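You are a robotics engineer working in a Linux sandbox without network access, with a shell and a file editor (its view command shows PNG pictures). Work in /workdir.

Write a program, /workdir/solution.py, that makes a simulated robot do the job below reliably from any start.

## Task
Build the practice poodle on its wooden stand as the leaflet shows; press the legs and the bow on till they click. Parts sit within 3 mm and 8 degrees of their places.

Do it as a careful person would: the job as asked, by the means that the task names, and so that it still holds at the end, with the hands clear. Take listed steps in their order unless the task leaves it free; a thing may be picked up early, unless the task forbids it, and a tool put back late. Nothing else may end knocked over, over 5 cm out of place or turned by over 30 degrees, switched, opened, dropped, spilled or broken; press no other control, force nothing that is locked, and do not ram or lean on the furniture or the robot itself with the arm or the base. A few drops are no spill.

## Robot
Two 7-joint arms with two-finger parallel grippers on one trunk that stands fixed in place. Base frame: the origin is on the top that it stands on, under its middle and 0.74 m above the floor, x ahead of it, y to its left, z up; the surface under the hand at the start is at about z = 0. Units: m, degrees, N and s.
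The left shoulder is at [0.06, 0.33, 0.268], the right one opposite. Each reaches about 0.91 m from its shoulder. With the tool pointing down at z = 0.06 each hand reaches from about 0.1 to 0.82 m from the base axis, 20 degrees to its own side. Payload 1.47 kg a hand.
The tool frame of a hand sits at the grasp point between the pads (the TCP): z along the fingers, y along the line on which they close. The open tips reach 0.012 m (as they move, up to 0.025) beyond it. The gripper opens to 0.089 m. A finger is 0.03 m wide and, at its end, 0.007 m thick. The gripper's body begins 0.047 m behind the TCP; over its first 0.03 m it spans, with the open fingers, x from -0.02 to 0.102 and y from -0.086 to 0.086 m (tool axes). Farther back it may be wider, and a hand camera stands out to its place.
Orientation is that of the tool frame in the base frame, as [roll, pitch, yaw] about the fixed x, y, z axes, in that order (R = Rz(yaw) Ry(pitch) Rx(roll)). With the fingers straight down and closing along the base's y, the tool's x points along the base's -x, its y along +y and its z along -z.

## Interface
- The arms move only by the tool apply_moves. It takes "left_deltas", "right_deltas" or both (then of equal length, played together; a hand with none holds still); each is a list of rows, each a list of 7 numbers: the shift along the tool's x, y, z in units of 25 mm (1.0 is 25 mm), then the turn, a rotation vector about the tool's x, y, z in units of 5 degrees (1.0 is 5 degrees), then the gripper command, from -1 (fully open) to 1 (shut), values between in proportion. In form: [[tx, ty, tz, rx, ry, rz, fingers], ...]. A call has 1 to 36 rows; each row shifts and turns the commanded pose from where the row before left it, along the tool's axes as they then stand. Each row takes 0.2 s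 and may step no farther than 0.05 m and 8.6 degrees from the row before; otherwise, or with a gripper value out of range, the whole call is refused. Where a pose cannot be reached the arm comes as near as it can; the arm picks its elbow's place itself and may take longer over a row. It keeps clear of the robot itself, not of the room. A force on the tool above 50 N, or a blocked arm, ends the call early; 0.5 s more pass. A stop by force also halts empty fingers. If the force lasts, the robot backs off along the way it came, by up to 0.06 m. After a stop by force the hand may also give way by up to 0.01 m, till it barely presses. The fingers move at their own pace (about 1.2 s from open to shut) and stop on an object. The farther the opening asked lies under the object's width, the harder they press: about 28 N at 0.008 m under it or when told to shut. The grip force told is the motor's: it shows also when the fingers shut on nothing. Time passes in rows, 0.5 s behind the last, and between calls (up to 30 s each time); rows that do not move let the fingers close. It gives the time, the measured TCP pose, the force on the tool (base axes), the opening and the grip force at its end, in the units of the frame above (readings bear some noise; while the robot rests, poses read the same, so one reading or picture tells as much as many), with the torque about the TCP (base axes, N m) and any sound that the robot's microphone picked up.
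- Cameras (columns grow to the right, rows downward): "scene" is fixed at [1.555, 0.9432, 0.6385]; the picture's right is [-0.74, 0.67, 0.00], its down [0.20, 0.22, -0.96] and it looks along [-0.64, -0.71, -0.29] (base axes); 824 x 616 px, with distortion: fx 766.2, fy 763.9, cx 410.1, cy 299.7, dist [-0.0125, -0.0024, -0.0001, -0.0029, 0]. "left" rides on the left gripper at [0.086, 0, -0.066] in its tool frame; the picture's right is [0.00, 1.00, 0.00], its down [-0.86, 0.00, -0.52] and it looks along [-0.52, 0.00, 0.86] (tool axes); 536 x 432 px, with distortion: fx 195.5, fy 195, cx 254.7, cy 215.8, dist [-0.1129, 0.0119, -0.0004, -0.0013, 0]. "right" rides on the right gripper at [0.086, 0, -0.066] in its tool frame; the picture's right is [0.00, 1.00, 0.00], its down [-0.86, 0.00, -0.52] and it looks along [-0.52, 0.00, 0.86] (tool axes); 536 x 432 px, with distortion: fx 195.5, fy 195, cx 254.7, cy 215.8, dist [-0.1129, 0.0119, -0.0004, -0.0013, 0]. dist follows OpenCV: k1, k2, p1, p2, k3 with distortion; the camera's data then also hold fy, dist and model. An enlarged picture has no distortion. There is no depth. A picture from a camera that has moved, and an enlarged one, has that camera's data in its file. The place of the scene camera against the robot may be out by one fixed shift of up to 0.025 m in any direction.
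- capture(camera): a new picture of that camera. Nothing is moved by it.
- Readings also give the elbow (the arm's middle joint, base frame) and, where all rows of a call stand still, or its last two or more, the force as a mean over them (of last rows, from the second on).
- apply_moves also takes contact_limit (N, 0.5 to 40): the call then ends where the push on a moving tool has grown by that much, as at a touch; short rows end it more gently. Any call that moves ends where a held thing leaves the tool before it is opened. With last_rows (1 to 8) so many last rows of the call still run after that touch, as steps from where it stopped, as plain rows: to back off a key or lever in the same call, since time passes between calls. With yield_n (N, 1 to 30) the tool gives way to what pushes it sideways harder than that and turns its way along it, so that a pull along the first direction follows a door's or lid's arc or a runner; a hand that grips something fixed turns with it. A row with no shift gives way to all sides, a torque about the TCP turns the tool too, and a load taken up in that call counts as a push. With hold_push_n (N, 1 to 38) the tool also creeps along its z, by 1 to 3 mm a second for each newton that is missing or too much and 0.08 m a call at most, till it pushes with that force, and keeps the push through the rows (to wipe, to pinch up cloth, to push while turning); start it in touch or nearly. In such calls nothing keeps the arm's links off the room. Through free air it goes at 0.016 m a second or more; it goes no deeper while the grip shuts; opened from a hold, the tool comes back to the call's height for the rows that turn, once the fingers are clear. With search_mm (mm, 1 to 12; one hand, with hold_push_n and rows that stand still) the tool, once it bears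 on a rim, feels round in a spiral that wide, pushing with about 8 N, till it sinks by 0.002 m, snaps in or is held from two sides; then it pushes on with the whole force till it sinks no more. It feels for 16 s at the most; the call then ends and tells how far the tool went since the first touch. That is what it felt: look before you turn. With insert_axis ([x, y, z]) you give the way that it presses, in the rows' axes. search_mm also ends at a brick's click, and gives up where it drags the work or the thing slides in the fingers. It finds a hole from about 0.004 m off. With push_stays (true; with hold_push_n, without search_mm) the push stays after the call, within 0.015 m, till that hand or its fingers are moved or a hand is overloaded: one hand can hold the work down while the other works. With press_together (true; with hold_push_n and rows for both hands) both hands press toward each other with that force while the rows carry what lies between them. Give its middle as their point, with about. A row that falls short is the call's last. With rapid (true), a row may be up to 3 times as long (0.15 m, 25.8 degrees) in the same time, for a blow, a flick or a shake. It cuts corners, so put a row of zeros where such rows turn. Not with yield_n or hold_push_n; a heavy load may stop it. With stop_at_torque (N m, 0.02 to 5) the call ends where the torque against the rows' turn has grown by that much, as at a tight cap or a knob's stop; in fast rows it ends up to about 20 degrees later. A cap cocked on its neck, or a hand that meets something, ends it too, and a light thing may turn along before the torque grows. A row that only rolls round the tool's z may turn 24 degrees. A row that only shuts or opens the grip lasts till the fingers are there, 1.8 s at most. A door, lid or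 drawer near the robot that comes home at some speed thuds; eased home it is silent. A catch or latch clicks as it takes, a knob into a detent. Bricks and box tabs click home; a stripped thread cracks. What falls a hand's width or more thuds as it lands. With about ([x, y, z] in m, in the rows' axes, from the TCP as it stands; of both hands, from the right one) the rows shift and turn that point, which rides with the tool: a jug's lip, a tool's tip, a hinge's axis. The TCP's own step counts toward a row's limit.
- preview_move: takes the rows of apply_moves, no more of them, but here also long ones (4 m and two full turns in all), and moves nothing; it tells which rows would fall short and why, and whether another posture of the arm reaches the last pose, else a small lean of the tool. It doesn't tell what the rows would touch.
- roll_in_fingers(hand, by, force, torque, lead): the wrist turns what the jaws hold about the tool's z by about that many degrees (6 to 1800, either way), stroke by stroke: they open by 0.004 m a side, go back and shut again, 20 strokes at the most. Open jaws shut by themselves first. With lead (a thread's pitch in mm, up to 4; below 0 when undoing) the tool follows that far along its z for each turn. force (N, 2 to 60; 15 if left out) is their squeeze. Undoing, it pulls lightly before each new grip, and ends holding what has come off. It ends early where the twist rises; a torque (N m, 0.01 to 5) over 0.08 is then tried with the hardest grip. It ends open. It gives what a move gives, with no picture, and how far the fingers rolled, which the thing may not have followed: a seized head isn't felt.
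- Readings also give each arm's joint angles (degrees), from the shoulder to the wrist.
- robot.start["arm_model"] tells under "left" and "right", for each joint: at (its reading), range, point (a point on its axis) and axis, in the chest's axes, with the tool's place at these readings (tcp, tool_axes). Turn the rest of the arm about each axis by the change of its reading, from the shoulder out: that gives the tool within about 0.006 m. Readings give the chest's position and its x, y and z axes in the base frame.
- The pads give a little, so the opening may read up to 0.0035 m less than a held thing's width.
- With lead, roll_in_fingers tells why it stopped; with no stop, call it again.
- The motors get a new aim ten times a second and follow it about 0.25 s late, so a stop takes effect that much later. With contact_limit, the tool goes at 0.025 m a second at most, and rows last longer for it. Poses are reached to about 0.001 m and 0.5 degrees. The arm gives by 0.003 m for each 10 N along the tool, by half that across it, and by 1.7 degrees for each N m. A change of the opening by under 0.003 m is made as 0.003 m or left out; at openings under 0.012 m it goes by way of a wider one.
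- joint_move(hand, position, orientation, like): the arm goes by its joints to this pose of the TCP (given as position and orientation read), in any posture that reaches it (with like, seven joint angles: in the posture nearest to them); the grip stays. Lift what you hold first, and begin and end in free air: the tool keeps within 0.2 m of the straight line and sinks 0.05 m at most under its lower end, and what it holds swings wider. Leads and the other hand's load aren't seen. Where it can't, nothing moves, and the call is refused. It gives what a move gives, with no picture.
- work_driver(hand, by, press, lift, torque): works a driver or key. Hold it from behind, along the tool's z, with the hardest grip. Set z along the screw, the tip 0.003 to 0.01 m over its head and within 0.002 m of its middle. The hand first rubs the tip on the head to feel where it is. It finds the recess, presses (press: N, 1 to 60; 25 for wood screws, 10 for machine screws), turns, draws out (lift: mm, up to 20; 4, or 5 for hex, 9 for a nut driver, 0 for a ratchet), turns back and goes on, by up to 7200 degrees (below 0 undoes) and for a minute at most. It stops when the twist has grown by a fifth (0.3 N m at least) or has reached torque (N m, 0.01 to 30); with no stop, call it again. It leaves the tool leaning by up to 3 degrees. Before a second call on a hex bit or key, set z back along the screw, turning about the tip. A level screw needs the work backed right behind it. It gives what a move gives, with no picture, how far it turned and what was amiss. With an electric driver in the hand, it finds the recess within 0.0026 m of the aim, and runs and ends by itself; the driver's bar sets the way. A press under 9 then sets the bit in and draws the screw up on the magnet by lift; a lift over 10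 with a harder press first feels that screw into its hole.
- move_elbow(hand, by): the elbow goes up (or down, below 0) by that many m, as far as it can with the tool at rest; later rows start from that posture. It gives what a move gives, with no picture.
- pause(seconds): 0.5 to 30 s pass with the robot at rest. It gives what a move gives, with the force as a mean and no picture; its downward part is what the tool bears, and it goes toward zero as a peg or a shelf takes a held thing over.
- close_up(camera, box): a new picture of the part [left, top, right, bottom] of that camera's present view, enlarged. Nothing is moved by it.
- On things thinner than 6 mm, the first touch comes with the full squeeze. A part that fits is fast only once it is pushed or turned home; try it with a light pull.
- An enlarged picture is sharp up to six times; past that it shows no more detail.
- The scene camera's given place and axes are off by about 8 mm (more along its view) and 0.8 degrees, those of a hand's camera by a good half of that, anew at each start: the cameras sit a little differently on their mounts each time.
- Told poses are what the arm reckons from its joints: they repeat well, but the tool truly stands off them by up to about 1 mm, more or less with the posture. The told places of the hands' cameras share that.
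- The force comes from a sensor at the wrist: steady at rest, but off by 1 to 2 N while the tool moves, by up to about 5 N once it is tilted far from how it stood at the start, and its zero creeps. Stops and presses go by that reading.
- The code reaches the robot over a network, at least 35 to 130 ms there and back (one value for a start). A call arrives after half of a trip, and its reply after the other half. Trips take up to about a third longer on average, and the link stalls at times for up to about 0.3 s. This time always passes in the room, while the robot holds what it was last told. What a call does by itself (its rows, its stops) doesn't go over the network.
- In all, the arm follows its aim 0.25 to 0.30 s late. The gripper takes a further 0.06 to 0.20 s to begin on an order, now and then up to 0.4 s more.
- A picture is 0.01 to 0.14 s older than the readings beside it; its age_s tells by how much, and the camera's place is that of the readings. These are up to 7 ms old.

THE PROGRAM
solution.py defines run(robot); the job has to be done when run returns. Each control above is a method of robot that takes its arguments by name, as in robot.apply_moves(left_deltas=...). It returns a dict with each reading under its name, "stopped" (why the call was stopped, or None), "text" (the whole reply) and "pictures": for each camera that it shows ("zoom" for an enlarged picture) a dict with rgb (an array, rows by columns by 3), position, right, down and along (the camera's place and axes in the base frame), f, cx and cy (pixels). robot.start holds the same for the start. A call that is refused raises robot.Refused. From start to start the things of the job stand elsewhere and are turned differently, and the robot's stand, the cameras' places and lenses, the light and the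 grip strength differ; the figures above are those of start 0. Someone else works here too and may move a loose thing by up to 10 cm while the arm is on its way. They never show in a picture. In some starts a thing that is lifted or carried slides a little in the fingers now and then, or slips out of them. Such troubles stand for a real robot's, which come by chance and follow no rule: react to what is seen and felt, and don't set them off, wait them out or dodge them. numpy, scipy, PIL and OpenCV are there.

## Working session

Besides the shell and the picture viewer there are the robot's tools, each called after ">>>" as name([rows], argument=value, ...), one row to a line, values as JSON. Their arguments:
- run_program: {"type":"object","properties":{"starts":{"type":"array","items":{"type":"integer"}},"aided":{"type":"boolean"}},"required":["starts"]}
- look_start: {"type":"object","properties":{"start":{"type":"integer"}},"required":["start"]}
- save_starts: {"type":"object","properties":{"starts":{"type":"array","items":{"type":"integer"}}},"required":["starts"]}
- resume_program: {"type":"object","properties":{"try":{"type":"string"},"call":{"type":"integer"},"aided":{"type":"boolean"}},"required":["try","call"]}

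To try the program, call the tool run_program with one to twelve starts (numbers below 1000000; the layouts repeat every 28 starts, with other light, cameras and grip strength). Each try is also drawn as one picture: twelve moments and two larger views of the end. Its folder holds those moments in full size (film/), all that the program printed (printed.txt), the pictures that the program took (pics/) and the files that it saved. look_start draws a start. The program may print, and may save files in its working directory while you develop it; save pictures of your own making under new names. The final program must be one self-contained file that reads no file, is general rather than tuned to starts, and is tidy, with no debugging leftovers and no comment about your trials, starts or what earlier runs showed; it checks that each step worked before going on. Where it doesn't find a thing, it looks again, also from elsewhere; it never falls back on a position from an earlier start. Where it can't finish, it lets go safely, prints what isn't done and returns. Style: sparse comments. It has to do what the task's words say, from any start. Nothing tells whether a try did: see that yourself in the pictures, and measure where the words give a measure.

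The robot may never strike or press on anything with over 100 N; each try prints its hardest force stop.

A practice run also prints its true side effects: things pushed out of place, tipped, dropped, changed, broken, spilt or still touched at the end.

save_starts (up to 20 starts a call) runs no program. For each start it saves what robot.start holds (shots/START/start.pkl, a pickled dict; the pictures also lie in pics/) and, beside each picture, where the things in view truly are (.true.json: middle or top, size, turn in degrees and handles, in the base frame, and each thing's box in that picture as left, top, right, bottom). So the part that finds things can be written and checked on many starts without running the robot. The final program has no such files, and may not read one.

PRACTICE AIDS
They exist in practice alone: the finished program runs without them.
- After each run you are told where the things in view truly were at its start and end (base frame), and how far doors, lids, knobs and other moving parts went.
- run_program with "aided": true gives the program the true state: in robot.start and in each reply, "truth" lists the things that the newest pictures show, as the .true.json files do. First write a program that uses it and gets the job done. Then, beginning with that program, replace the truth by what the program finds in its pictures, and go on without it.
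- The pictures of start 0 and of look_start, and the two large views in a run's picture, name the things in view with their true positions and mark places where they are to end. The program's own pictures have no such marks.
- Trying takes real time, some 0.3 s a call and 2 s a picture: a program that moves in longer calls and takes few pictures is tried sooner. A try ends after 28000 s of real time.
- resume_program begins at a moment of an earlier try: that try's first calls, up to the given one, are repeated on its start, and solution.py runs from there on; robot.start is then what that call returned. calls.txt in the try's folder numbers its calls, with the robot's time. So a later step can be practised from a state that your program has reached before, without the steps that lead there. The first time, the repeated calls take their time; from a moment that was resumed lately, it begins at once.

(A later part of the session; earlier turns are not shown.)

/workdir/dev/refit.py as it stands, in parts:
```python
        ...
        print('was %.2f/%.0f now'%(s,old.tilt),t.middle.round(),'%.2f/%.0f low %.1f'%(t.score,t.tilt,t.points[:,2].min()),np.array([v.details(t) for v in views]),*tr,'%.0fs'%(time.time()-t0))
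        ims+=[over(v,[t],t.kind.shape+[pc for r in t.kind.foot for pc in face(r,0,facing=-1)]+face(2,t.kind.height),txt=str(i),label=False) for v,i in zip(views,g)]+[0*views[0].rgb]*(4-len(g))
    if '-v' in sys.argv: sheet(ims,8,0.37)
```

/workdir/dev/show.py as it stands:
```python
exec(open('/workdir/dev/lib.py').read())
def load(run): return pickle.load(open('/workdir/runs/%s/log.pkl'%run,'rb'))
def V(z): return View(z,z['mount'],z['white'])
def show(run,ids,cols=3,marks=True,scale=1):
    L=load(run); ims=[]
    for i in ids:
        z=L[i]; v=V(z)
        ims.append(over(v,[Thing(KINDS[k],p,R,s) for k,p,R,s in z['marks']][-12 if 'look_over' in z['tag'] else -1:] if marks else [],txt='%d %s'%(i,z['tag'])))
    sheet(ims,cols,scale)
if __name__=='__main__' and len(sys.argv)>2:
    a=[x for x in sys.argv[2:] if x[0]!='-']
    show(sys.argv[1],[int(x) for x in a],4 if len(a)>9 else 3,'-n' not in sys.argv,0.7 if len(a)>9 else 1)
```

```bash
cd /workdir && cat src/f_bench.py
```

```text
# ---------------------------------------------------------------- the bench

class Bench:
    """What is known of the table, and the ways of getting about on it and looking at it."""

    def __init__(self, robot):
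        self.arms = {side: Arm(robot, side) for side in ("left", "right")}
        for arm, other in permutations(self.arms.values()):
            arm.neighbour = np.vstack(other.links(other.posture(*other.station)))
        self.stand, self.trays, self.loose = None, {}, []
        self.hold, self.busy, self.done = None, None, 0

    def seat(self, step, stand=None):
        stand = stand or self.stand
        return Thing(step.kind, stand.point(*step.seat), stand.R)

    def floor(self, points, inset=0):
        """The height of the table, tray or stand under the points."""
        in_tray = np.any([tray.inset(points) > inset for tray in self.trays.values()], axis=0)
        on_stand = (np.abs((points - self.stand.p) @ self.stand.R)[..., :2] + inset < (100, 60)).all(-1)
        return np.maximum(18.0 * on_stand, TRAY_FLOOR * in_tray)

    def layout(self):
        """The point between the trays, and axes with x pointing away from the leaflet."""
        left, right = self.trays["left"].centre, self.trays["right"].centre
        return (left + right) / 2, turn("z", bearing(left - right) - 90)

    def parts(self):
        return self.loose + [self.seat(step) for step in STEPS[:self.done]]

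    def room(self, without=None):
        """Points on all that the hands must keep clear of."""
        clouds = [thing.points for thing in (self.stand, *self.parts()) if thing is not without]
        clouds += [circles(ARM_BASE, *arm.shoulder[:2]) for arm in self.arms.values()]
        for side, tray in self.trays.items():
            clouds += [tray.centre + circles([(4, z)], x, y) @ tray.axes.T for x, y, z in TRAY_PEGS[side]]
        edge = np.linspace(-1, 1, 120)
        outline = np.array([*product(edge, (-1, 1)), *product((-1, 1), edge)])
        for tray, inset in product(self.trays.values(), (0, 4)):
            clouds.append(tray.centre + np.c_[outline * (tray.half - inset), np.full(480, TRAY_RIM)] @ tray.axes.T)
        middle, axes = self.layout()
        leaflet = [(-185 - 0.7 * z, y, z) for y in range(-240, 241, 12) for z in range(0, 265, 12)]
        return np.vstack([*clouds, middle + leaflet @ axes.T])

    def boxes(self, arm):
        return self.hold.boxes if self.hold else hand_boxes(arm.width)

    def leeway(self, arm, room, poses):
        boxes = self.boxes(arm)
        return min(min(clearance(room, p, R, boxes), lowest(p, R, boxes) - TRAY_RIM) for p, R in poses)

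    def travel(self, arm, p, R, detour=True):
        """Goes up, swings across by the joints, clear of everything, and comes down to the pose."""
        def raised(place, axes, joints, z):
            for height in np.arange(z, place[2] + 5, -20):
                higher = arm.posture(at_height(place, height), axes)
                if higher is not None:
                    return at_height(place, height), higher
            return place, joints

        room, goal, best = self.room(), arm.posture(p, R), (0, None, None)
        if goal is None:
            raise Failed(f"out of the {arm.side} arm's reach")
        low = 400 if arm.R[:, 2] @ R[:, 2] < 0.5 else p[2] if self.hold else min(p[2], arm.p[2])
        for z in np.arange(low, max(low, 440) + 1, 20):
            (start, first), (end, last) = raised(*arm.aim, arm.joints, z), raised(p, R, goal, z)
            way = np.linspace(first, last, 25)
            gap = min(self.leeway(arm, room, [arm.forward(between)[:2] for between in way]), *map(arm.elbow_room, way))
            best = max(best, (gap, start, end), key=lambda option: option[0])
            if gap >= 20:
                break
        gap, start, end = best
        if gap < 5:
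            if not detour:
                raise Failed(f"no free way for the {arm.side} arm")
            self.travel(arm, *arm.station, detour=False)
            return self.travel(arm, p, R, detour=False)
        if start[2] > arm.aim[0][2]:
            arm.move(start, step=25)
        arm.swing(end, R)
        if end[2] > p[2]:
            arm.move(p)

    def hover(self, arm, p, R, spot):
        """Brings the camera over the spot, at a height from which the tool can go level to above p."""
        def in_sight(place):
            hidden = self.hold and off_line(self.hold.points, arm.camera, R.T @ (spot - place)) < 12
            return arm.would_see(spot, place, R) and not hidden

        room, over = self.room(), at_height(spot - R @ arm.camera - p, 0)
        for shift in (*(over - back * toward(heading_of(R)) for back in range(0, 141, 10)), over / 2, 0 * over):
            line = np.linspace(p + shift, p, 6)
            while self.leeway(arm, room, [(q, R) for q in line]) < 20:
                line += 10 * UP
            if (in_sight(line[0]) or not shift.any()) and arm.reaches(R, line[0], line[-1]):
                return self.travel(arm, line[0], R)
        return self.travel(arm, p, R)

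    def park(self):
        if self.busy:
            self.travel(self.busy, *self.busy.station, detour=False)
        self.busy = None

    def use(self, side):
        if self.busy is not self.arms[side]:
            self.park()
        self.busy = self.arms[side]
        return self.busy

    def sides(self, p):
        """The two sides, the one first whose arm gets to p more easily."""
        return sorted(self.arms, key=lambda side: apart(p, self.arms[side].shoulder))

    def find_stand(self, view):
        centre, facing = (self.stand.p, self.stand.yaw) if self.stand else (np.array([480.0, 0, 0]), 100)
        shape = STAND[:1] + [piece for step in STEPS[:self.done] for piece in shifted(step.kind.shape, *step.seat)]
        for found in view.scan(Thing(KINDS["stand"], np.zeros(3)), centre, 250, 4, range(0, 180, 10), 2):
            ways = sorted((found, found.turned(180 * UP)), key=lambda way: abs(wrap(way.yaw - facing)))
            first, second = (view.match_yaw(view.match(way, 30, 2.0, shape), 0.7, 1.2, shape) for way in ways)
            stand = second if second.score > first.score + 0.05 else first
            mark(view, [found, first, second], "stand")
            if found.score > (0.25 if self.done else 0.45) and found.score + stand.score > 0.75:
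                if not self.done or apart(stand.p, centre) > 3 or abs(wrap(stand.yaw - facing)) > 2:
                    self.stand = stand
                return True
        return False

    def find_stand_again(self, arm):
        if not self.find_stand(self.look_over(arm, self.stand.p)):
            self.travel(arm, *arm.station)
            if not any(self.find_stand(either.look(self.stand.p, 260)) for either in self.arms.values()):
                raise Failed("the stand was not found")

    def track_stand(self, arm):
        """Follows small shifts of the stand, as long as the body doesn't hide it."""
        if all(step.kind.name != "body" for step in STEPS[:self.done]):
            view = arm.look(self.stand.p, 140)
            seen = view.match_yaw(view.match(self.stand, 15, 2.0, STAND[:1]), 0.7, 1.2, STAND[:1])
            mark(view, [seen], "track")
            if seen.score > 0.5:
                self.stand = seen

    def calibrate(self, arm):
        """Finds how the hand's camera sits on its mount, from the stand's pins seen from several sides."""
        views, azimuth = [], arm.azimuth(self.stand.p)
        for heading, lean, back, z in ((0, 0, 86, 190), (-110, 0, 0, 130), (0, 0, 0, 130), (110, 0, 0, 130),
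                                       (60, -20, 0, 110)):
            arm.swing(at_height(self.stand.p - back * toward(azimuth + heading), z), tool_axes(azimuth + heading, lean))
            views.append(arm.look(self.stand.point(0, 0, 30), 80))

        def misses(x):
            tops = x[6:].reshape(4, 3)
            errors = [[10 * (tops[:, 2].mean() - 38)]]
            for view, k, uv in sights:
                view.remount(x[:6])
                errors.append((view.pixel(tops[k]) - uv) / view.f * np.linalg.norm(view.eye - tops[k]))
            return np.concatenate(errors)

        stand, mount = self.stand, arm.mount
        for reach in (12, 4):
            sights = []
            for view in views:
                view.remount(mount)
                pins = view.match(stand, 1.5 * reach, 0.8, STAND[1:])
                for k, (x, y) in enumerate(LEG_PLACES):
                    seen = view.match(view.match(pins, reach, 0.4, pin(4, 18, 38, x, y)), 1, 0.2, pin(4, 28, 38, x, y))
                    if seen.score > 0.3 and view.shows(seen.point(x, y, 38), 15):
                        sights.append((view, k, view.pixel(seen.point(x, y, 38))))
            guess = np.concatenate([mount] + [stand.point(x, y, 38) for x, y in LEG_PLACES])
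            fit = least_squares(misses, guess, loss="soft_l1", f_scale=0.3)
            mount, tops = fit.x[:6], fit.x[6:].reshape(4, 3)
            stand = replace(stand, p=at_height(tops.mean(0), 0), R=turn("z", bearing([1, -1, 1, -1] @ tops)))
        dbg("cal", arm.side, len(sights), np.abs(fit.fun).mean(), np.abs(fit.fun).max(), fit.x[:6])
        if len(sights) < 16 or np.percentile(np.abs(fit.fun), 90) > 0.6:
            return False
        arm.mount, self.stand = mount, stand
        return True

    def get_ready(self, arm):
        for ahead, inward in ((0, 0), (60, 0.3), (-20, 0.45), (60, 0)):
            arm.swing(at_height(arm.shoulder * [1, 1 - inward, 1] + [420 + ahead, 0, 0], 420), tool_axes(0, 10))
            view = arm.look()
            view.white = arm.white = table_white(view, np.array([420.0, 0.3 * arm.shoulder[1], 0]))
            if self.find_stand(view) and self.calibrate(arm):
                view.remount(arm.mount)
                for tray in find_trays(view, self.stand.p, 600, 3):
                    if (tray.centre - self.stand.p)[1] * arm.shoulder[1] > 0:
                        self.trays[arm.side] = tray
                        return arm.swing(*arm.station)
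        raise Failed("the stand or a tray was not found")

    def look_over(self, arm, centre, radius=230):
        azimuth, nearest = arm.azimuth(centre), 320
        if arm.side == "right":
            azimuth, nearest = max(azimuth, -5), 490
        eye = at_height(arm.shoulder + toward(azimuth) * np.clip(apart(centre, arm.shoulder), nearest, 560), 500)
        R = tool_axes(azimuth, 10)
        self.travel(arm, eye - R @ arm.camera, R)
        return arm.look(at_height(centre, 0), radius)

    def missing(self, kind):
        return sum(step.kind is kind for step in STEPS[self.done:]) - sum(thing.kind is kind for thing in self.loose)

    def is_new(self, thing, view=None):
        """False for a part that is known already, and for a print on the leaflet."""
        middle, axes = self.layout()
        x, y, _ = (thing.middle - middle) @ axes
        return (x > -215 or abs(y) > 260) and not any(
            view.hides(part, thing.middle) if view else np.linalg.norm(thing.middle - part.middle) < 16
            for part in self.parts())

    def recognise(self, view, thing):
        """The resting part, if the picture shows it there."""
        kind = thing.kind
        thing = view.match(thing.lowered(self.floor(thing.middle)), 5, kind.grain)
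        sharp = view.match(thing, 2, 0.7, kind.mark).score if kind.mark else thing.score - 0.25
        mark(view, [thing], "sharp %.2f" % sharp)
        return thing if sharp > 0.25 and thing.score > 0.35 and thing.score + sharp > 0.85 else None

    def take_stock(self, arm, first=False):
        """Looks over the arm's tray, forgets the parts that have gone and notes those that have turned up."""
        tray = self.trays[arm.side]
        centre = tray.centre + tray.axes[:, 1] * (30 if arm.side == "left" else 0)
        view = self.look_over(arm, centre)
        for tray in find_trays(view, tray.centre, 300, 1.5):
            if first or apart(tray.centre, self.trays[arm.side].centre) > 5:
                self.trays[arm.side] = tray
        for thing in [thing for thing in self.loose if view.shows(thing.middle, 20)]:
            seen = view.match(thing, 6, thing.kind.grain)
            if seen.score < 0.3 or apart(seen.p, thing.p) > 4:
                mark(view, [seen], "gone")
                self.loose.remove(thing)
        kinds = [kind for kind in KINDS.values() if kind.side == arm.side and self.missing(kind) > 0]
        for kind in sorted(kinds, key=lambda k: k.mark is None):
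            model = Thing(kind, np.zeros(3), kind.rest).lowered(TRAY_FLOOR)
            for guess in view.scan(model, centre, 250, kind.grain, (0,) if kind.round else range(0, 360, 15)):
                thing = self.missing(kind) > 0 and self.is_new(guess, view) and self.recognise(view, guess)
                self.note(thing if first or not thing else self.inspect(arm, thing))

    def note(self, thing):
        if thing:
            self.loose.append(thing)

    def hunt(self, kind, last):
        """Looks all over the table for a part that may have fallen or rolled."""
        own, other = (self.trays[side] for side in sorted(self.trays, key=lambda side: side != kind.side))
        outward = own.centre + 0.3 * (own.centre - other.centre)
        lies = [kind.rest, turn("y", 45), turn("y", 92), turn("y", 135)]
        if not kind.round:
            lies = [np.eye(3)] + [turn(axis, tilt) for axis in "xy" for tilt in (-90, -45, 45, 90)]
        tried = []
        for centre in (last, own.centre, self.stand.point(0, 90, 0), self.stand.point(0, -90, 0), outward, other.centre):
            arm = self.use(self.sides(centre)[0])
            view = self.look_over(arm, centre, 260)
            guesses = []
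            for R in lies:
                yaws = (0,) if kind.round and R is kind.rest else range(0, 360, 20)
                guesses += view.scan(Thing(kind, np.zeros(3), R).lowered(TRAY_FLOOR), centre, 280, 1.4 * kind.grain, yaws, 8)
            fresh = [t for t in guesses if t.score > 0.38 and self.is_new(t, view) and all(apart(t.middle, p) > 20 for p in tried)]
            mark(view, distinct(fresh, 3), "hunt")
            for guess in distinct(fresh, 3):
                tried.append(guess.middle)
                self.note(self.inspect(self.use(self.sides(guess.middle)[0]), guess))
                if self.missing(kind) <= 0:
                    return

    def look_around(self, arm, thing, margin=25):
        """Pictures of the thing from above and from three sides, as far as the hand gets there."""
        views, room, azimuth = [], self.room(), arm.azimuth(thing.middle)
        arm.grip(OPEN)
        for heading, backs in ((-110, (130, 70)), (0, (130, 70)), (0, (0,)), (110, (130, 70))):
            for rise, back, lean in product((70, 115, 175), backs, (0, 24, -24)):
                R = tool_axes(azimuth + heading, lean)
                p = at_height(thing.middle + back * toward(azimuth + heading) - R @ arm.camera,
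                              thing.points[:, 2].min() + thing.kind.height + rise)
                if arm.would_see(thing.middle, p, R) and self.leeway(arm, room, [(p, R)]) >= 20 and arm.reaches(R, p):
                    self.travel(arm, p, R)
                    views.append(arm.look(thing.middle, thing.kind.size + margin, tall=0.8))
                    break
        return views

    def inspect(self, arm, guess):
        """The loose part near the guess, as it shows from several sides; None if it isn't there."""
        views, floor = self.look_around(arm, guess), self.floor(guess.middle)
        if len(views) < 2:
            return guess if guess.tilt < 1 and guess.score > 0.5 else None
        thing = fit_pose(views, guess, floor)
        sunk = (self.floor(thing.points, inset=6) - thing.points[:, 2]).max()
        dbg("inspected", thing.middle, "tilt", thing.tilt, "sunk", sunk, thing.score, [mark(v, [thing]) for v in views] and "")
        if thing.score < 0.37 or sunk > 6 or not self.is_new(thing):
            return None
        thing = thing.righted() if thing.tilt < 7 else thing
        return thing.lowered(floor) if thing.tilt < 1 and sunk > -3 else replace(thing, p=thing.p + max(sunk, 0) * UP)

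    def free_spots(self, arm, thing):
        """Roomy places to set a part down, tilted like the thing."""
        def ground_plan(points, half):
            plan = np.zeros((2 * half + 1,) * 2, np.uint8)
            plan[tuple(np.clip(np.rint((points @ axes)[:, :2] / 4).astype(int) + half, 0, 2 * half).T)] = 1
            return plan

        (middle, axes), found = self.layout(), []
        x, y = np.mgrid[-480:481:4, -480:481:4]
        spots = middle + np.dstack([x, y, 0 * x]) @ axes.T
        free = np.uint8((ground_plan(self.room() - middle, 120) == 0) & (np.abs(x) < 160) & (np.abs(y) < 430))
        space = 4 * cv2.distanceTransform(free, cv2.DIST_L2, 5)
        reach = np.linalg.norm((spots - arm.shoulder)[..., :2], axis=2)
        bonus = 50 + 20 * (self.floor(spots) == TRAY_FLOOR) - np.abs(reach - 450) / 10
        for yaw in range(0, 360, 30):
            lie = thing.turned(yaw * UP)
            gap = cv2.erode(space, ground_plan(lie.points - lie.middle, 25))
            merit = (np.minimum(gap, 35) + bonus) * (gap > 10)
            for _ in range(6):
                spot = spots[np.unravel_index(merit.argmax(), merit.shape)]
                if merit.max() > 0:
                    found.append(replace(lie, p=lie.p + spot - lie.middle).lowered(self.floor(spot)))
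                merit[np.hypot(spots[..., 0] - spot[0], spots[..., 1] - spot[1]) < 50] = 0
        return found
```

```bash
cd /workdir && cat src/g_build.py src/z_run.py; cat dev/debug.py dev/drop.py dev/p5.py dev/ev.sh
```

```text
# ---------------------------------------------------------------- building

class Builder(Bench):
    def __init__(self, robot):
        super().__init__(robot)
        self.last = self.source = None
        self.snags, self.mishaps, self.doubts = [], [], []

    def measure(self, arm, thing):
        kind = thing.kind
        view = arm.look(thing.middle, kind.size + 12)
        seen = view.match(thing, 8, 0.9)
        if not kind.round:
            seen = view.match_yaw(seen, 2, 0.9)
        mark(view, [seen], "meas")
        if seen.score < 0.35:
            raise Failed(f"the {kind.name} is no longer where it was")
        if kind.mark and thing.tilt < 1:
            seen = view.match(seen, 2, 0.25, kind.mark)
            if not kind.round:
                seen = view.match_yaw(seen, 0.5, 0.3, kind.mark)
            mark(view, [seen], "mark")
        return seen

    def confirm(self, arm, thing):
        view = arm.look(thing.middle, thing.kind.size + 15)
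        here, around = (view.match(thing, reach, 0.9) for reach in (2, 12))
        mark(view, [here], "confirm %s %.2f " % (arm.R.T @ (around.p - thing.p), around.score))
        if here.score < max(0.22, 0.8 * around.score):
            raise Failed(f"the {thing.kind.name} has moved")

    def pick(self, arm, thing, hold):
        kind = thing.kind
        arm.grip(hold.width + SLACK)
        p, R = hold.tool(thing)
        over = (thing.points[:, 2].max() - lowest(p, R, self.boxes(arm)) + 8) * UP
        if self.mishaps:
            self.snags.append(p - 200 * R[:, 2])
        self.hover(arm, p + over + 30 * UP, R, thing.middle)
        self.loose.remove(thing)
        thing = self.measure(arm, thing)
        p, R = hold.tool(thing)
        arm.move((at_height(p, arm.aim[0][2] - 10), R), p + over, step=30)
        self.confirm(arm, thing)
        if not arm.feel(p, 5, 5) and arm.p[2] > p[2] + 1.5:
            self.snags.append(arm.p + arm.R @ [0, (hold.width + SLACK) / 2 + 3, fingertip(hold.width)])
            raise Failed(f"something is in the way to the {kind.name}")
        self.confirm(arm, thing)
        arm.grip(hold.width - 10)
        dbg("hold", arm.R.T @ (thing.p - arm.p) - hold.p, arm.width)
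        if not arm.gripping or arm.width > hold.width + 4:
            raise Failed(f"the {kind.name} was not gripped")
        x, _, z = arm.R.T @ (thing.p - arm.p)
        self.hold = replace(hold, p=np.array([x, hold.p[1], z]), R=arm.R.T @ thing.R)
        self.source, self.snags = thing, []

    def let_go(self, arm):
        """Opens the fingers and lifts them clear of the part."""
        top = self.hold.thing(arm.p, arm.R).points[:, 2].max()
        arm.grip(self.hold.width + SLACK)
        self.hold = None
        arm.move(arm.aim[0] + (top + 25 - lowest(arm.p, arm.R, self.boxes(arm)[:1])) * UP, step=25)

    def set_down(self, arm, goal):
        p, R = self.hold.tool(goal)
        self.hover(arm, p + 40 * UP, R, p + R @ arm.camera)
        arm.move(p + 15 * UP, step=25)
        arm.feel(p - 12 * UP, 3, 3)
        dbg("setdown", goal.p, arm.p - p)
        self.last = goal.p
        self.let_go(arm)
        self.note(self.inspect(arm, goal))

    def goals(self, arm, step, thing):
        """Where the thing may go, by rank: on its seat, to a better place, part way back upright, or just aside.

        A part that is turned far may be let go just over the surface, as the leaning fingers touch down first.
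        """
        upright = self.free_spots(arm, thing.righted())
        if thing.tilt < 1:
            return [self.seat(step).twins(), upright]
        tilts = [tilt for tilt in sorted({max(thing.tilt - by, 0) for by in (120, 104, 88, 72)})
                 if tilt < 10 or thing.kind.height < 2 * thing.kind.radius]
        partly = [[spot.raised(7) for spot in self.free_spots(arm, thing.righted(tilt))] for tilt in tilts]
        return [[], upright, *partly, self.free_spots(arm, thing)]

    def fetch(self, step):
        """Takes a part for the step in a hold that can put it on; else moves it to a better place and returns None."""
        kind = step.kind
        self.take_stock(self.use(kind.side))
        if self.missing(kind) > 0:
            self.hunt(kind, self.last)
        things = sorted((t for t in self.loose if t.kind is kind), key=lambda t: apart(t.p, self.stand.p))
        for thing in things:
            room = np.vstack([self.room(without=thing), *self.snags])
            choices = [(arm, 5 * (side != kind.side) + 4 * self.mishaps.count(side), self.goals(arm, step, thing))
                       for side, arm in self.arms.items() if apart(thing.middle, arm.shoulder) < 830]
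            plan = plan_move(thing, choices, room, self.floor)
            if plan:
                arm, hold, goal, rank = plan
                dbg("plan", arm.side, rank, hold.cost, hold.p, "clear", [clearance(room, *hold.tool(t), hand_boxes(hold.width + SLACK)) // .1 / 10 for t in (thing, goal)], "tilt", goal.tilt)
                self.last = thing.p
                self.pick(self.use(arm.side), thing, hold)
                return self.set_down(arm, goal) if rank else (arm, self.stand.R.T @ goal.R)
        self.snags = []
        raise Failed(f"the {kind.name} is out of reach" if things else f"no {kind.name} was found")

    def find_peg(self, arm, step):
        """The stand's pose as judged by the step's peg."""
        view = arm.look(self.stand.point(*step.points.mean(0)), np.ptp(step.points[:, 1]) / 2 + 18)
        seen = view.match(view.match(self.stand, 6, 0.5, step.peg), 1, 0.2, step.peg)
        mark(view, [seen], "peg %s" % (seen.p - self.stand.p)[:2])
        return seen

    def line_up(self, arm, step, lie):
        """Brings the held part over its peg and returns its seat."""
        def seat_on(stand):
            return replace(self.seat(step, stand), R=stand.R @ lie)

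        over = (step.rise + 15 + 1.3 * min(step.kind.radius, 30)) * UP
        for _ in range(3):
            seat = seat_on(self.stand)
            p, R = self.hold.tool(seat)
            self.hover(arm, p + over + 10 * UP, R, self.stand.point(*step.points.mean(0)))
            self.track_stand(arm)
            if apart(self.seat(step).p, seat.p) > 10:
                continue
            sight = self.find_peg(arm, step)
            if sight.score > 0.38:
                p, R = self.hold.tool(seat_on(sight))
                arm.move((at_height(p, arm.aim[0][2]), R), p + over, step=25)
                return seat_on(best_of([sight, self.find_peg(arm, step)]))
            self.find_stand_again(arm)
        self.last = self.seat(step).p
        raise Failed(f"the place for the {step.kind.name} was not found")

    def insert(self, arm, step, seat):
        """Lowers the part over its peg; where it lands on top instead, feels for the hole."""
        def sinks(*forces):
            for force in forces:
                if arm.gripping and arm.p[2] > p[2] + 2.5:
                    if arm.feel(at_height(arm.aim[0], p[2] - 10), 3 if rise < 25 else 5, force) and force < 8:
                        raise Failed(f"the {step.kind.name} found no seat")
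                    dbg("inserted", arm.p - p)
            return arm.p[2] - p[2] < max(min(rise - 3.5, 9), rise - 25) or not arm.gripping

        (p, R), rise = self.hold.tool(seat), step.rise
        for ahead in (0, 5, -5):
            aim = p + ahead * np.cross(UP, R[:, 1]) + (rise + 7) * UP
            arm.move((at_height(arm.aim[0], max(arm.p[2], aim[2])), R), aim, step=12)
            if sinks(6, 12, 18) if step.clicks else sinks(6, 10):
                return
            arm.search()
            dbg("searched", arm.p - p)
            if sinks(6):
                return
        raise Failed(f"the {step.kind.name} would not go on")

    def press_home(self, arm, part):
        """Presses on the part with the shut fingertips till it clicks."""
        top = part.point(0, 0, 17 if part.kind.name == "bow" else part.kind.height) + fingertip(0) * UP
        R = tool_axes(arm.azimuth(top) + (part.yaw - arm.azimuth(top) + 90) % 180 - 90)
        arm.grip(0)
        self.travel(arm, top + 30 * UP, R)
        for _ in range(3):
            arm.move((top + 10 * UP, R), step=15)
            touched = not arm.feel(top - 4 * UP, 3, 3)
            dbg("touch", arm.p - top)
            if touched:
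                arm.press((10, 18, 25, 31, 36, 40, 42, 42, 42))
            if "snap" in arm.heard:
                break
        else:
            self.doubts.append(f"the {part.kind.name} was not heard to click")
        arm.move(top + 30 * UP)

    def sits(self, arm, seat):
        view = arm.look(seat.middle, seat.kind.size + 15)
        seen = view.match(seat, 8, 0.9)
        if not seat.kind.round:
            seen = best_of([view.match_yaw(seen, 2, 0.9), view.match(seat, 8, 0.5, seat.kind.mark)])
        mark(view, [seen], "check %s %.1f " % ((seen.p - seat.p)[:2], wrap(seen.yaw - seat.yaw)))
        return seen.score > 0.28 and apart(seen.p, seat.p) < 5

    def find_on_peg(self, step):
        """Looks from several sides whether a missing part is on its peg after all; True if that finishes the step."""
        arm, seat = self.busy, self.seat(step)
        views = self.look_around(arm, seat.raised(step.rise / 2), margin=25 + step.rise / 2)
        if len(views) < 2:
            return False
        seen = best_of(triangulate(views, seat.raised(z), 8, 0.9) for z in np.arange(0, step.rise, 6))
        dbg("onpeg", seen.p - seat.p, seen.score, [mark(v, [seen]) for v in views] and "")
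        if seen.score < 0.28 or apart(seen.p, seat.p) > 5 or seen.p[2] < seat.p[2] - 6:
            return False
        if seen.p[2] > seat.p[2] + 4 and not step.clicks:
            self.note(seen)
            return False
        self.done += 1
        if step.clicks:
            self.press_home(arm, seen)
        return True

    def mount(self, step, arm, lie):
        name, seat = step.kind.name, self.line_up(arm, step, lie)
        if not arm.gripping:
            raise Failed(f"the {name} slipped out of the fingers")
        self.insert(arm, step, seat)
        self.last = seat.p
        self.let_go(arm)
        if not self.sits(arm, seat) and "snap" not in arm.heard:
            raise Failed(f"the {name} is not in its place")
        self.done += 1
        if step.clicks and "snap" not in arm.heard:
            self.press_home(arm, seat)

    def attempt(self, step):
        for arm in self.arms.values():
            arm.obstacles = np.array([max(part.points, key=UP.dot) for part in (self.stand, *self.parts())])
            arm.heard = ""
        if self.mishaps:
            with suppress(Failed):
                self.find_stand_again(self.busy)
        if self.missing(step.kind) > 0 and apart(self.last, self.seat(step).p) < 60 and self.find_on_peg(step):
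            return
        fetched = self.fetch(step)
        if fetched:
            self.mount(step, *fetched)

    def recover(self, arm):
        """Leaves the hand empty and in the clear after something went wrong."""
        if self.hold and arm.gripping:
            held = self.hold.thing(arm.p, arm.R)
            for spots in self.free_spots(arm, held.righted()), [self.source], self.free_spots(arm, held):
                with suppress(Failed):
                    goal = self.hold and arm.gripping and best_pose(arm, self.hold, spots, self.room(), self.floor)[0]
                    if goal:
                        return self.set_down(arm, goal)
        if self.hold:
            self.last = arm.p
            if arm.gripping:
                arm.feel(at_height(arm.aim[0], 0), 5, 3)
            return self.let_go(arm)
        if arm.gripping:
            arm.grip(arm.width + SLACK + 6)
        if arm.reaches(arm.R, arm.p + 40 * UP):
            arm.move(arm.aim[0] + 40 * UP, step=20)

    def set_up(self):
        for arm in self.arms.values():
            arm.swing(*arm.station)
        for arm in self.arms.values():
            self.get_ready(arm)
        for side in self.arms:
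            self.take_stock(self.use(side), first=True)
        self.last = self.stand.p

    def build(self):
        tries = 0
        while self.done < len(STEPS):
            step, before = STEPS[self.done], self.done
            snap(self)
            dbg("STEP", self.done, step.kind.name)
            try:
                self.attempt(step)
            except Failed as trouble:
                dbg("TROUBLE", trouble)
                print(f"{step.kind.name}: {trouble}")
                self.mishaps.append(self.busy.side)
                with suppress(Failed):
                    self.recover(self.busy)
            tries += 1
            if self.done > before:
                tries, self.mishaps = 0, []
            if tries == 12:
                raise Failed(f"the {step.kind.name} could not be put on")


def run(robot):
    builder = Builder(robot)
    try:
        builder.set_up()
        builder.build()
    except Failed as trouble:
        print(f"Stopped: {trouble}.")
        print("Not done:", ", ".join(step.kind.name for step in STEPS[builder.done:]))
    with suppress(Failed):
        builder.park()
    for doubt in builder.doubts:
        print(f"Unsure: {doubt}.")

# ---- DEBUG
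import pickle as _pk, time as _tm, inspect as _in, traceback as _tb
np.set_printoptions(precision=1,suppress=True,linewidth=200)
_LOG=[]; _OUT=open('log.txt','w'); _N=[0,0.0]
def dbg(*a):
    print('[%d %.0f]'%tuple(_N),*[round(float(x),2) if isinstance(x,(float,np.floating)) else x for x in a],file=_OUT,flush=True)
class _Spy:
    def __init__(s,r): s._r=r; s.start=r.start; s.Refused=r.Refused; s.last=None
    def __getattr__(s,n):
        if n.startswith('_'): raise AttributeError(n)
        f=getattr(s._r,n)
        def g(**k):
            _N[0]+=1
            try: r=f(**k)
            except Exception as e:
                dbg('REFUSED',n,e,{a:b for a,b in k.items() if 'deltas' not in a}); raise
            s.last=r; _N[1]=r.get('clock',_N[1])
            if n in('apply_moves','joint_move','pause'):
                h=k.get('hand') or ('left' if 'left_deltas' in k else 'right')
                ex={a:b for a,b in r.items() if not a.startswith(('left_','right_','chest','left joints','right joints','stopped in','stopped (','hardest','stops so')) and a not in('clock','text','pictures','truth') and b}
                dbg('   ',h[0],n[:5],len(k.get(h+'_deltas',[])),{a:b for a,b in k.items() if 'deltas' not in a} if n=='apply_moves' else '',np.array(r[h+'_position'])*1000,r[h+'_orientation'],'F',r[h+'_force'],'w',r[h+'_width']*1000,r[h+'_grasp_force'],[int(x) for x in r[h+'_joint angles']],{a[:12]:str(b)[:60] for a,b in ex.items()} or '')
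            return r
        return g
_look=Arm.look
def _look2(self,target=None,radius=0.0,**kw):
    v=_look(self,target,radius,**kw); r=self.robot.last; z=dict(r['pictures']['zoom'])
    z.update(tag='/'.join(f.function for f in _in.stack(0)[1:3]),h=self.side,p=self.p,R=self.R,mount=self.mount,white=self.white,target=target,radius=radius,call=_N[0],truth=r.get('truth'),width=self.width,marks=[])
    v.n=len(_LOG); _LOG.append(z); dbg('  pic',v.n,z['tag']); return v
Arm.look=_look2
def mark(v,things,txt=''):
    if v.n<len(_LOG): _LOG[v.n]['marks']+=[(t.kind.name,t.p,t.R,t.score) for t in things]
    dbg('  seen',v.n,txt,*['| %s %s %.1f s%.2f'%(t.kind.name,t.p,t.yaw,t.score) for t in things])
def snap(b):
    T=lambda t:(t.kind.name,t.p,t.R)
    d=dict(arms={h:{k:v for k,v in a.__dict__.items() if k not in('robot','heard')} for h,a in b.arms.items()},stand=T(b.stand),loose=[T(t) for t in b.loose],trays={k:t.__dict__ for k,t in b.trays.items()},done=b.done,call=_N[0],last=b.last,busy=b.busy and b.busy.side)
    _pk.dump(d,open('snap%d_%d.pkl'%(b.done,_N[0]),'wb'))
_run=run
def run(robot):
    t=_tm.time()
    try: _run(_Spy(robot))
    except Exception: print(_tb.format_exc()[-900:]); dbg(_tb.format_exc())
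    finally:
        _pk.dump(_LOG,open('log.pkl','wb')); print('real',round(_tm.time()-t),'cpu',round(_tm.process_time()),'calls',_N,'pics',len(_LOG))
def drop_test(b, robot, drops, until=20, salt=0):
    rng = np.random.default_rng(int(abs(robot.start['left_position'][0] * 1e4)) + salt)
    line_up, dropped = Builder.line_up, set()
    drops = drops(rng) if callable(drops) else drops
    dbg("DROPS", drops)
    def dropping(self, arm, step, lie):
        if self.done in drops and self.done not in dropped:
            dropped.add(self.done)
            f = rng.uniform(0.01, 0.9)
            p, R = self.hold.tool(replace(self.seat(step), R=self.stand.R @ lie))
            z = p[2] + step.rise + 25 + 1.3 * min(step.kind.radius, 30)
            z = z if f else arm.p[2] + rng.uniform(40, 120)
            q = at_height(arm.p + f * (p - arm.p), z)
            self.travel(arm, q, arm.R if arm.reaches(arm.R, q) else R)
            arm.opening = self.hold.width + 6
            with suppress(Failed): arm.move(q + 50 * unit(at_height(p - q, 0)), step=rng.uniform(10, 30))
            arm.grip(self.hold.width - 10)
            raise Failed("DROPPED %.2f %s" % (f, arm.p))
        return line_up(self, arm, step, lie)
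    Builder.line_up = dropping
    attempt = Builder.attempt
    count = {}
    class Enough(Exception): pass
    def limited(self, step):
        count[self.done] = count.get(self.done, 0) + 1
        if self.done >= until: raise Enough
        if len(self.mishaps) > 3 or count[self.done] > 7:
            if self.done not in (4, 5, 6, 7, 9, 10, 12, 16, 17): raise Enough
            print("SKIPPED", self.done); self.done += 1; return
        return attempt(self, step)
    Builder.attempt = limited
    try: b.build()
    except (Enough, Failed) as e: print("ended at", b.done, e)
    b.park()
def run(robot):
    b = Builder(robot); b.set_up(); drop_test(b, robot, {10, 11, 12, 13, 14, 15, 16, 18, 19})
#!/bin/bash
# events: ev.sh RUN [from] [to]
awk -F'[][ ]' -v a=${2:-0} -v b=${3:-99999} '$2>=a && $2<=b' /workdir/runs/$1/log.txt | grep -E "STEP|TROUBLE|inspected|plan |setdown|onpeg|REFUSED|searched|Trace|Error" | sed -E 's/^\[([0-9]+) [0-9]+\]/\1/; s/ +/ /g; s/\[ /[/g; s/inspected/I/; s/TROUBLE/T/; s/([0-9]{2,})\.[0-9]*/\1/g' | cut -c1-90 | awk '/STEP/{printf "\n%s",$0;next}{printf "; %s",$0}'; echo
```

```bash
cd /workdir && sed -i 's/\[pc for r in t.kind.foot for pc in face(r,0,facing=-1)\]/face(3.1,0,facing=-1)/' dev/refit.py && nproc && (for r in 029_start25 024_start19 028_start24 029_start26; do (timeout 560 python dev/refit.py $r > /tmp/rf_$r.txt 2>&1 &) ; done; sleep 240; for r in 029_start25 024_start19 028_start24 029_start26; do echo == $r; cut -c1-210 /tmp/rf_$r.txt; done)
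```

```text
2
== 029_start25
99 hip rosette fit 0.59 5.74 0.85 was 0.68/156 now [ 463. -359.   15.] 0.85/156 low 3.0 [0.88 0.58 0.72 0.22] (156, array([ 0.29, -0.38,  0.27])) 7s
106 hip rosette fit 0.94 -0.18 0.94 was 0.94/0 now [471. 346.  14.] 0.94/0 low 4.0 [0.45 0.39 0.67 0.4 ] (0, array([-0.21, -0.11, -0.  ])) 6s
128 tail fit 0.18 -32.94 0.75 was 0.75/91 now [ 515. -158.   11.] 0.75/91 low 4.8 [0.24 0.09 0.05 0.01] (90, array([-0.09,  0.1 , -0.42])) 8s
135 tail fit 0.95 0.05 0.94 was 0.95/0 now [ 429. -167.   32.] 0.95/0 low 4.0 [0.37 0.29 0.54 0.32] (0, array([-0.05, -0.29,  0.5 ])) 6s
153 tail pompom fit 0.92 1.34 1.09 was 0.92/0 now [ 535. -217.   21.] 1.09/154 low 3.3 [1.02 0.26 0.67 0.22] (152, array([-0.46, -0.3 ,  0.13])) 7s
197 neck ruff fit 0.41 8.14 0.65 was 0.65/27 now [569. 179.  24.] 0.65/27 low 3.9 [0. 0. 0. 0.] (149, array([-0.91, -0.43,  0.05])) 5s
204 neck ruff fit 0.7 0.51 0.7 was 0.70/0 now [632. 303.  16.] 0.70/0 low 4.0 [0. 0. 0. 0.] (180, array([-0.38, -1.22,  0.5 ])) 4s
226 collar fit 0.58 7.89 0.78 was 0.78/29 now [512. 187.  16.] 0.78/29 low 2.9 [0. 0. 0. 0.] (153, array([-0.84, -1.22,  0.41])) 6s
233 collar fit 0.85 -0.2 0.85 was 0.85/0 now [578. 273.  10.] 0.85/0 low 4.0 [0. 0. 0. 0.] (180, array([-0.72, -0.84,  0.5 ])) 5s
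251 head fit 0.65 0.47 0.69 was 0.65/0 now [469. 203.  40.] 0.65/0 low 4.0 [0. 0. 0. 0.] (5, array([ 1.29, 16.88, -0.5 ])) 19s
267 ear fit 0.36 -8.7 0.92 was 0.91/88 now [500. 197.  16.] 0.92/85 low 2.8 [-0.09  0.    0.    0.21] (83, array([-0.6 , -1.18,  0.6 ])) 5s
274 ear fit 1.04 -0.7 1.04 was 1.04/0 now [570. 325.  24.] 1.04/0 low 4.0 [0.23 0.21 0.51 0.22] (0, array([ 0.03, -0.75,  0.5 ])) 3s
303 topknot fit 0.64 0.88 0.65 was 0.64/0 now [428. 352.  15.] 0.64/0 low 4.0 [0. 0. 0. 0.] (180, array([-0.29, -0.88,  0.  ])) 3s
319 bow fit 0.8 -0.37 0.79 was 0.80/0 now [511. 338.  11.] 0.80/0 low 4.0 [0. 0. 0. 0.] 14s
326 bow fit 0.77 -0.45 0.78 was 0.77/0 now [576. 372.  11.] 0.77/0 low 4.0 [0. 0. 0. 0.] 14s
== 024_start19
111 tail pompom fit 0.77 1.71 0.92 was 0.83/0 now [ 414. -222.   21.] 0.92/100 low 2.4 [ 0.09  0.33 -0.02] 7s
125 tail pompom fit 0.77 1.53 0.92 was 0.82/0 now [ 567. -147.   18.] 0.92/42 low -1.7 [0.07 0.   0.47] 6s
== 028_start24
37 leg fit 0.06 -2.8 0.52 was 0.52/96 now [ 641. -115.   10.] 0.52/96 low -1.7 [ 0.13 -0.09 -0.04  0.2 ] 11s
44 leg fit 0.61 0.2 0.61 was 0.61/0 now [ 490. -124.   48.] 0.61/0 low 0.0 [0.44 0.11 0.28 0.34] 8s
88 ankle pompom fit 0.62 4.07 0.85 was 0.85/55 now [ 549. -145.   17.] 0.85/55 low -2.4 [0. 0. 0. 0.] (124, array([-0.41, -0.25,  0.68])) 5s
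95 ankle pompom fit 0.85 0.51 0.85 was 0.85/0 now [510. 334.  17.] 0.85/0 low 4.0 [0. 0. 0. 0.] (180, array([-0.7 , -0.85,  0.5 ])) 5s
135 hip rosette fit 0.34 5.94 0.64 was 0.46/15 now [ 503. -151.   10.] 0.64/155 low -1.4 [0.29 0.83 0.83 0.89] (156, array([0.53, 0.17, 0.61])) 6s
142 hip rosette fit 0.63 4.24 0.89 was 0.65/180 now [ 467. -218.   14.] 0.89/179 low 3.5 [0.78 0.65 0.86 0.71] (180, array([-0.11,  0.16,  0.38])) 5s
151 hip rosette fit 0.62 5.49 0.9 was 0.69/157 now [ 450. -290.   15.] 0.90/157 low 2.8 [0.7  0.83 0.93 0.37] (155, array([0.29, 0.21, 0.45])) 6s
160 hip rosette fit 0.62 5.62 0.9 was 0.70/157 now [ 450. -290.   15.] 0.90/155 low 2.9 [0.62 0.94 0.9  0.36] (155, array([ 0.22, -0.28,  0.38])) 6s
169 hip rosette fit 0.55 5.08 0.86 was 0.68/156 now [637. 319.  16.] 0.86/155 low 3.7 [0.22 0.86 0.86 0.57] (155, array([-0.28, -0.47, -0.53])) 6s
178 hip rosette fit 0.6 5.81 0.87 was 0.68/157 now [508. 334.  15.] 0.87/156 low 3.4 [0.57 0.81 0.91 0.38] (155, array([ 0.18, -0.75, -0.16])) 5s
187 hip rosette fit 0.58 5.78 0.85 was 0.67/159 now [553. 316.  15.] 0.85/158 low 3.6 [0.38 0.86 0.93 0.48] (155, array([-0.77, -0.83, -0.3 ])) 6s
196 hip rosette fit 0.4 6.65 0.69 was 0.59/127 now [442. 275.  17.] 0.69/127 low 2.8 [0.62 0.   0.19 0.24] (129, array([-0.31, -0.73, -0.69])) 6s
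== 029_start26
75 ankle pompom fit 0.88 -0.16 0.88 was 0.88/0 now [ 596. -231.   18.] 0.88/0 low 4.0 [0. 0. 0. 0.] (0, array([-0.88,  1.2 ,  0.5 ])) 7s
107 hip rosette fit 0.59 4.46 0.86 was 0.63/178 now [ 461. -302.   14.] 0.86/179 low 3.6 [0.73 0.67 0.84 0.61] (180, array([-0.02,  1.22,  0.31])) 7s
114 hip rosette fit 0.57 4.05 0.9 was 0.70/157 now [ 566. -215.   15.] 0.90/157 low 2.8 [0.36 0.86 0.92 0.63] (155, array([-0.33,  1.18,  0.45])) 6s
123 hip rosette fit 0.9 -0.13 0.9 was 0.90/0 now [ 557. -304.   14.] 0.90/0 low 4.0 [0.44 0.43 0.62 0.43] (0, array([-0.49,  1.3 ,  0.  ])) 5s
146 tail fit 0.17 -9.37 0.75 was 0.74/90 now [ 458. -150.   11.] 0.75/90 low 4.5 [0.16 0.18 0.2  0.04] (90, array([-0.92,  0.56,  0.05])) 9s
153 tail fit 0.99 -0.21 0.98 was 0.99/0 now [ 534. -311.   32.] 0.99/0 low 4.0 [0.41 0.31 0.52 0.36] (0, array([-0.79,  0.6 ,  0.5 ])) 7s
171 tail pompom fit 0.83 2.85 1.02 was 1.02/17 now [527. -43.  19.] 1.02/17 low 0.8 [0.48 0.4  0.51 0.51] (21, array([-0.53,  1.17, -0.57])) 5s
178 tail pompom fit 1.06 0.29 1.06 was 1.06/0 now [ 399. -198.   20.] 1.06/0 low 4.0 [0.46 0.46 0.53 0.42] (0, array([0.47, 0.53, 0.  ])) 6s
201 neck ruff fit 0.25 17.29 0.51 was 0.51/35 now [584. 195.  25.] 0.51/35 low 2.9 [0. 0. 0. 0.] (35, array([-0.41,  0.02, -0.63])) 6s
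208 neck ruff fit 0.81 -0.36 0.81 was 0.81/0 now [585. 278.  16.] 0.81/0 low 4.0 [0. 0. 0. 0.] (0, array([-0.15, -0.41,  0.5 ])) 5s
226 collar fit 0.84 0.23 0.85 was 0.84/0 now [582. 239.  10.] 0.84/0 low 4.0 [0. 0. 0. 0.] (0, array([-0.22,  0.27,  0.5 ])) 4s
242 head fit 0.7 0.01 0.7 was 0.70/0 now [461. 259.  40.] 0.70/0 low 4.0 [0. 0. 0. 0.] (0, array([-0.25, 16.19,  0.5 ])) 16s
258 ear fit 1.08 -0.41 1.08 was 1.08/0 now [519. 249.  24.] 1.08/0 low 4.0 [0.34 0.2  0.53 0.34] (0, array([-0.28, -0.03,  0.5 ])) 3s
281 topknot fit 0.65 1.11 0.65 was 0.65/0 now [489. 397.  15.] 0.65/0 low 4.0 [0. 0. 0. 0.] (180, array([-0.06,  0.11,  0.  ])) 3s
297 bow fit 0.78 -0.03 0.77 was 0.78/0 now [537. 250.  11.] 0.78/0 low 4.0 [0. 0. 0. 0.] 14s
```

```bash
cd /workdir && cat dev/ed.py && python dev/build.py final && awk 'length>120{print FILENAME":"FNR": "$0}' solution.py; python -m pyflakes solution.py 2>&1 | head; python -m pycodestyle --max-line-length=120 solution.py 2>&1 | head
```

```text
import re
class F:
    def __init__(s,n):
        import glob; s.f=glob.glob(f'/workdir/src/{n}_*.py')[0] if len(n)==1 else n; s.s=open(s.f).read()
    def __enter__(s): return s
    def __exit__(s,*a):
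        if a[0] is None: compile(s.s,s.f,'exec'); open(s.f,'w').write(s.s)
    def sub(s,a,b):
        assert s.s.count(a)==1,(s.s.count(a),a); s.s=s.s.replace(a,b)
    def fn(s,name,new):
        m=list(re.finditer(r'(?m)^( *)(def|class) %s\b'%name,s.s)); assert len(m)==1,(name,len(m)); m=m[0]
        e=re.compile(r'(?m)\n+(?=^ {0,%d}\S|\Z)'%len(m.group(1))).search(s.s,m.end())
        if new.strip(): s.s=s.s[:m.start()]+new.strip('\n')+s.s[e.start():]
        else: s.s=s.s[:m.start()]+s.s[e.end():]
1540 lines
solution.py:659:         return np.linspace([points[0], elbow, tcp - 260 * R[:, 2]], [points[2], points[5], tcp - 50 * R[:, 2]], 12, axis=1)
solution.py:684:             error = np.r_[p - tcp, 300 * np.radians(rotvec(R @ axes_now.T)), 20 * np.radians(20 * tuck - swivel @ joints)]
solution.py:1200:         for centre in (last, own.centre, self.stand.point(0, 90, 0), self.stand.point(0, -90, 0), outward, other.centre):
solution.py:1206:                 guesses += view.scan(Thing(kind, np.zeros(3), R).lowered(TRAY_FLOOR), centre, 280, 1.4 * kind.grain, yaws, 8)
solution.py:1207:             fresh = [t for t in guesses if t.score > 0.38 and self.is_new(t, view) and all(apart(t.middle, p) > 20 for p in tried)]
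python3.13: No module named pyflakes
python3.13: No module named pycodestyle
```

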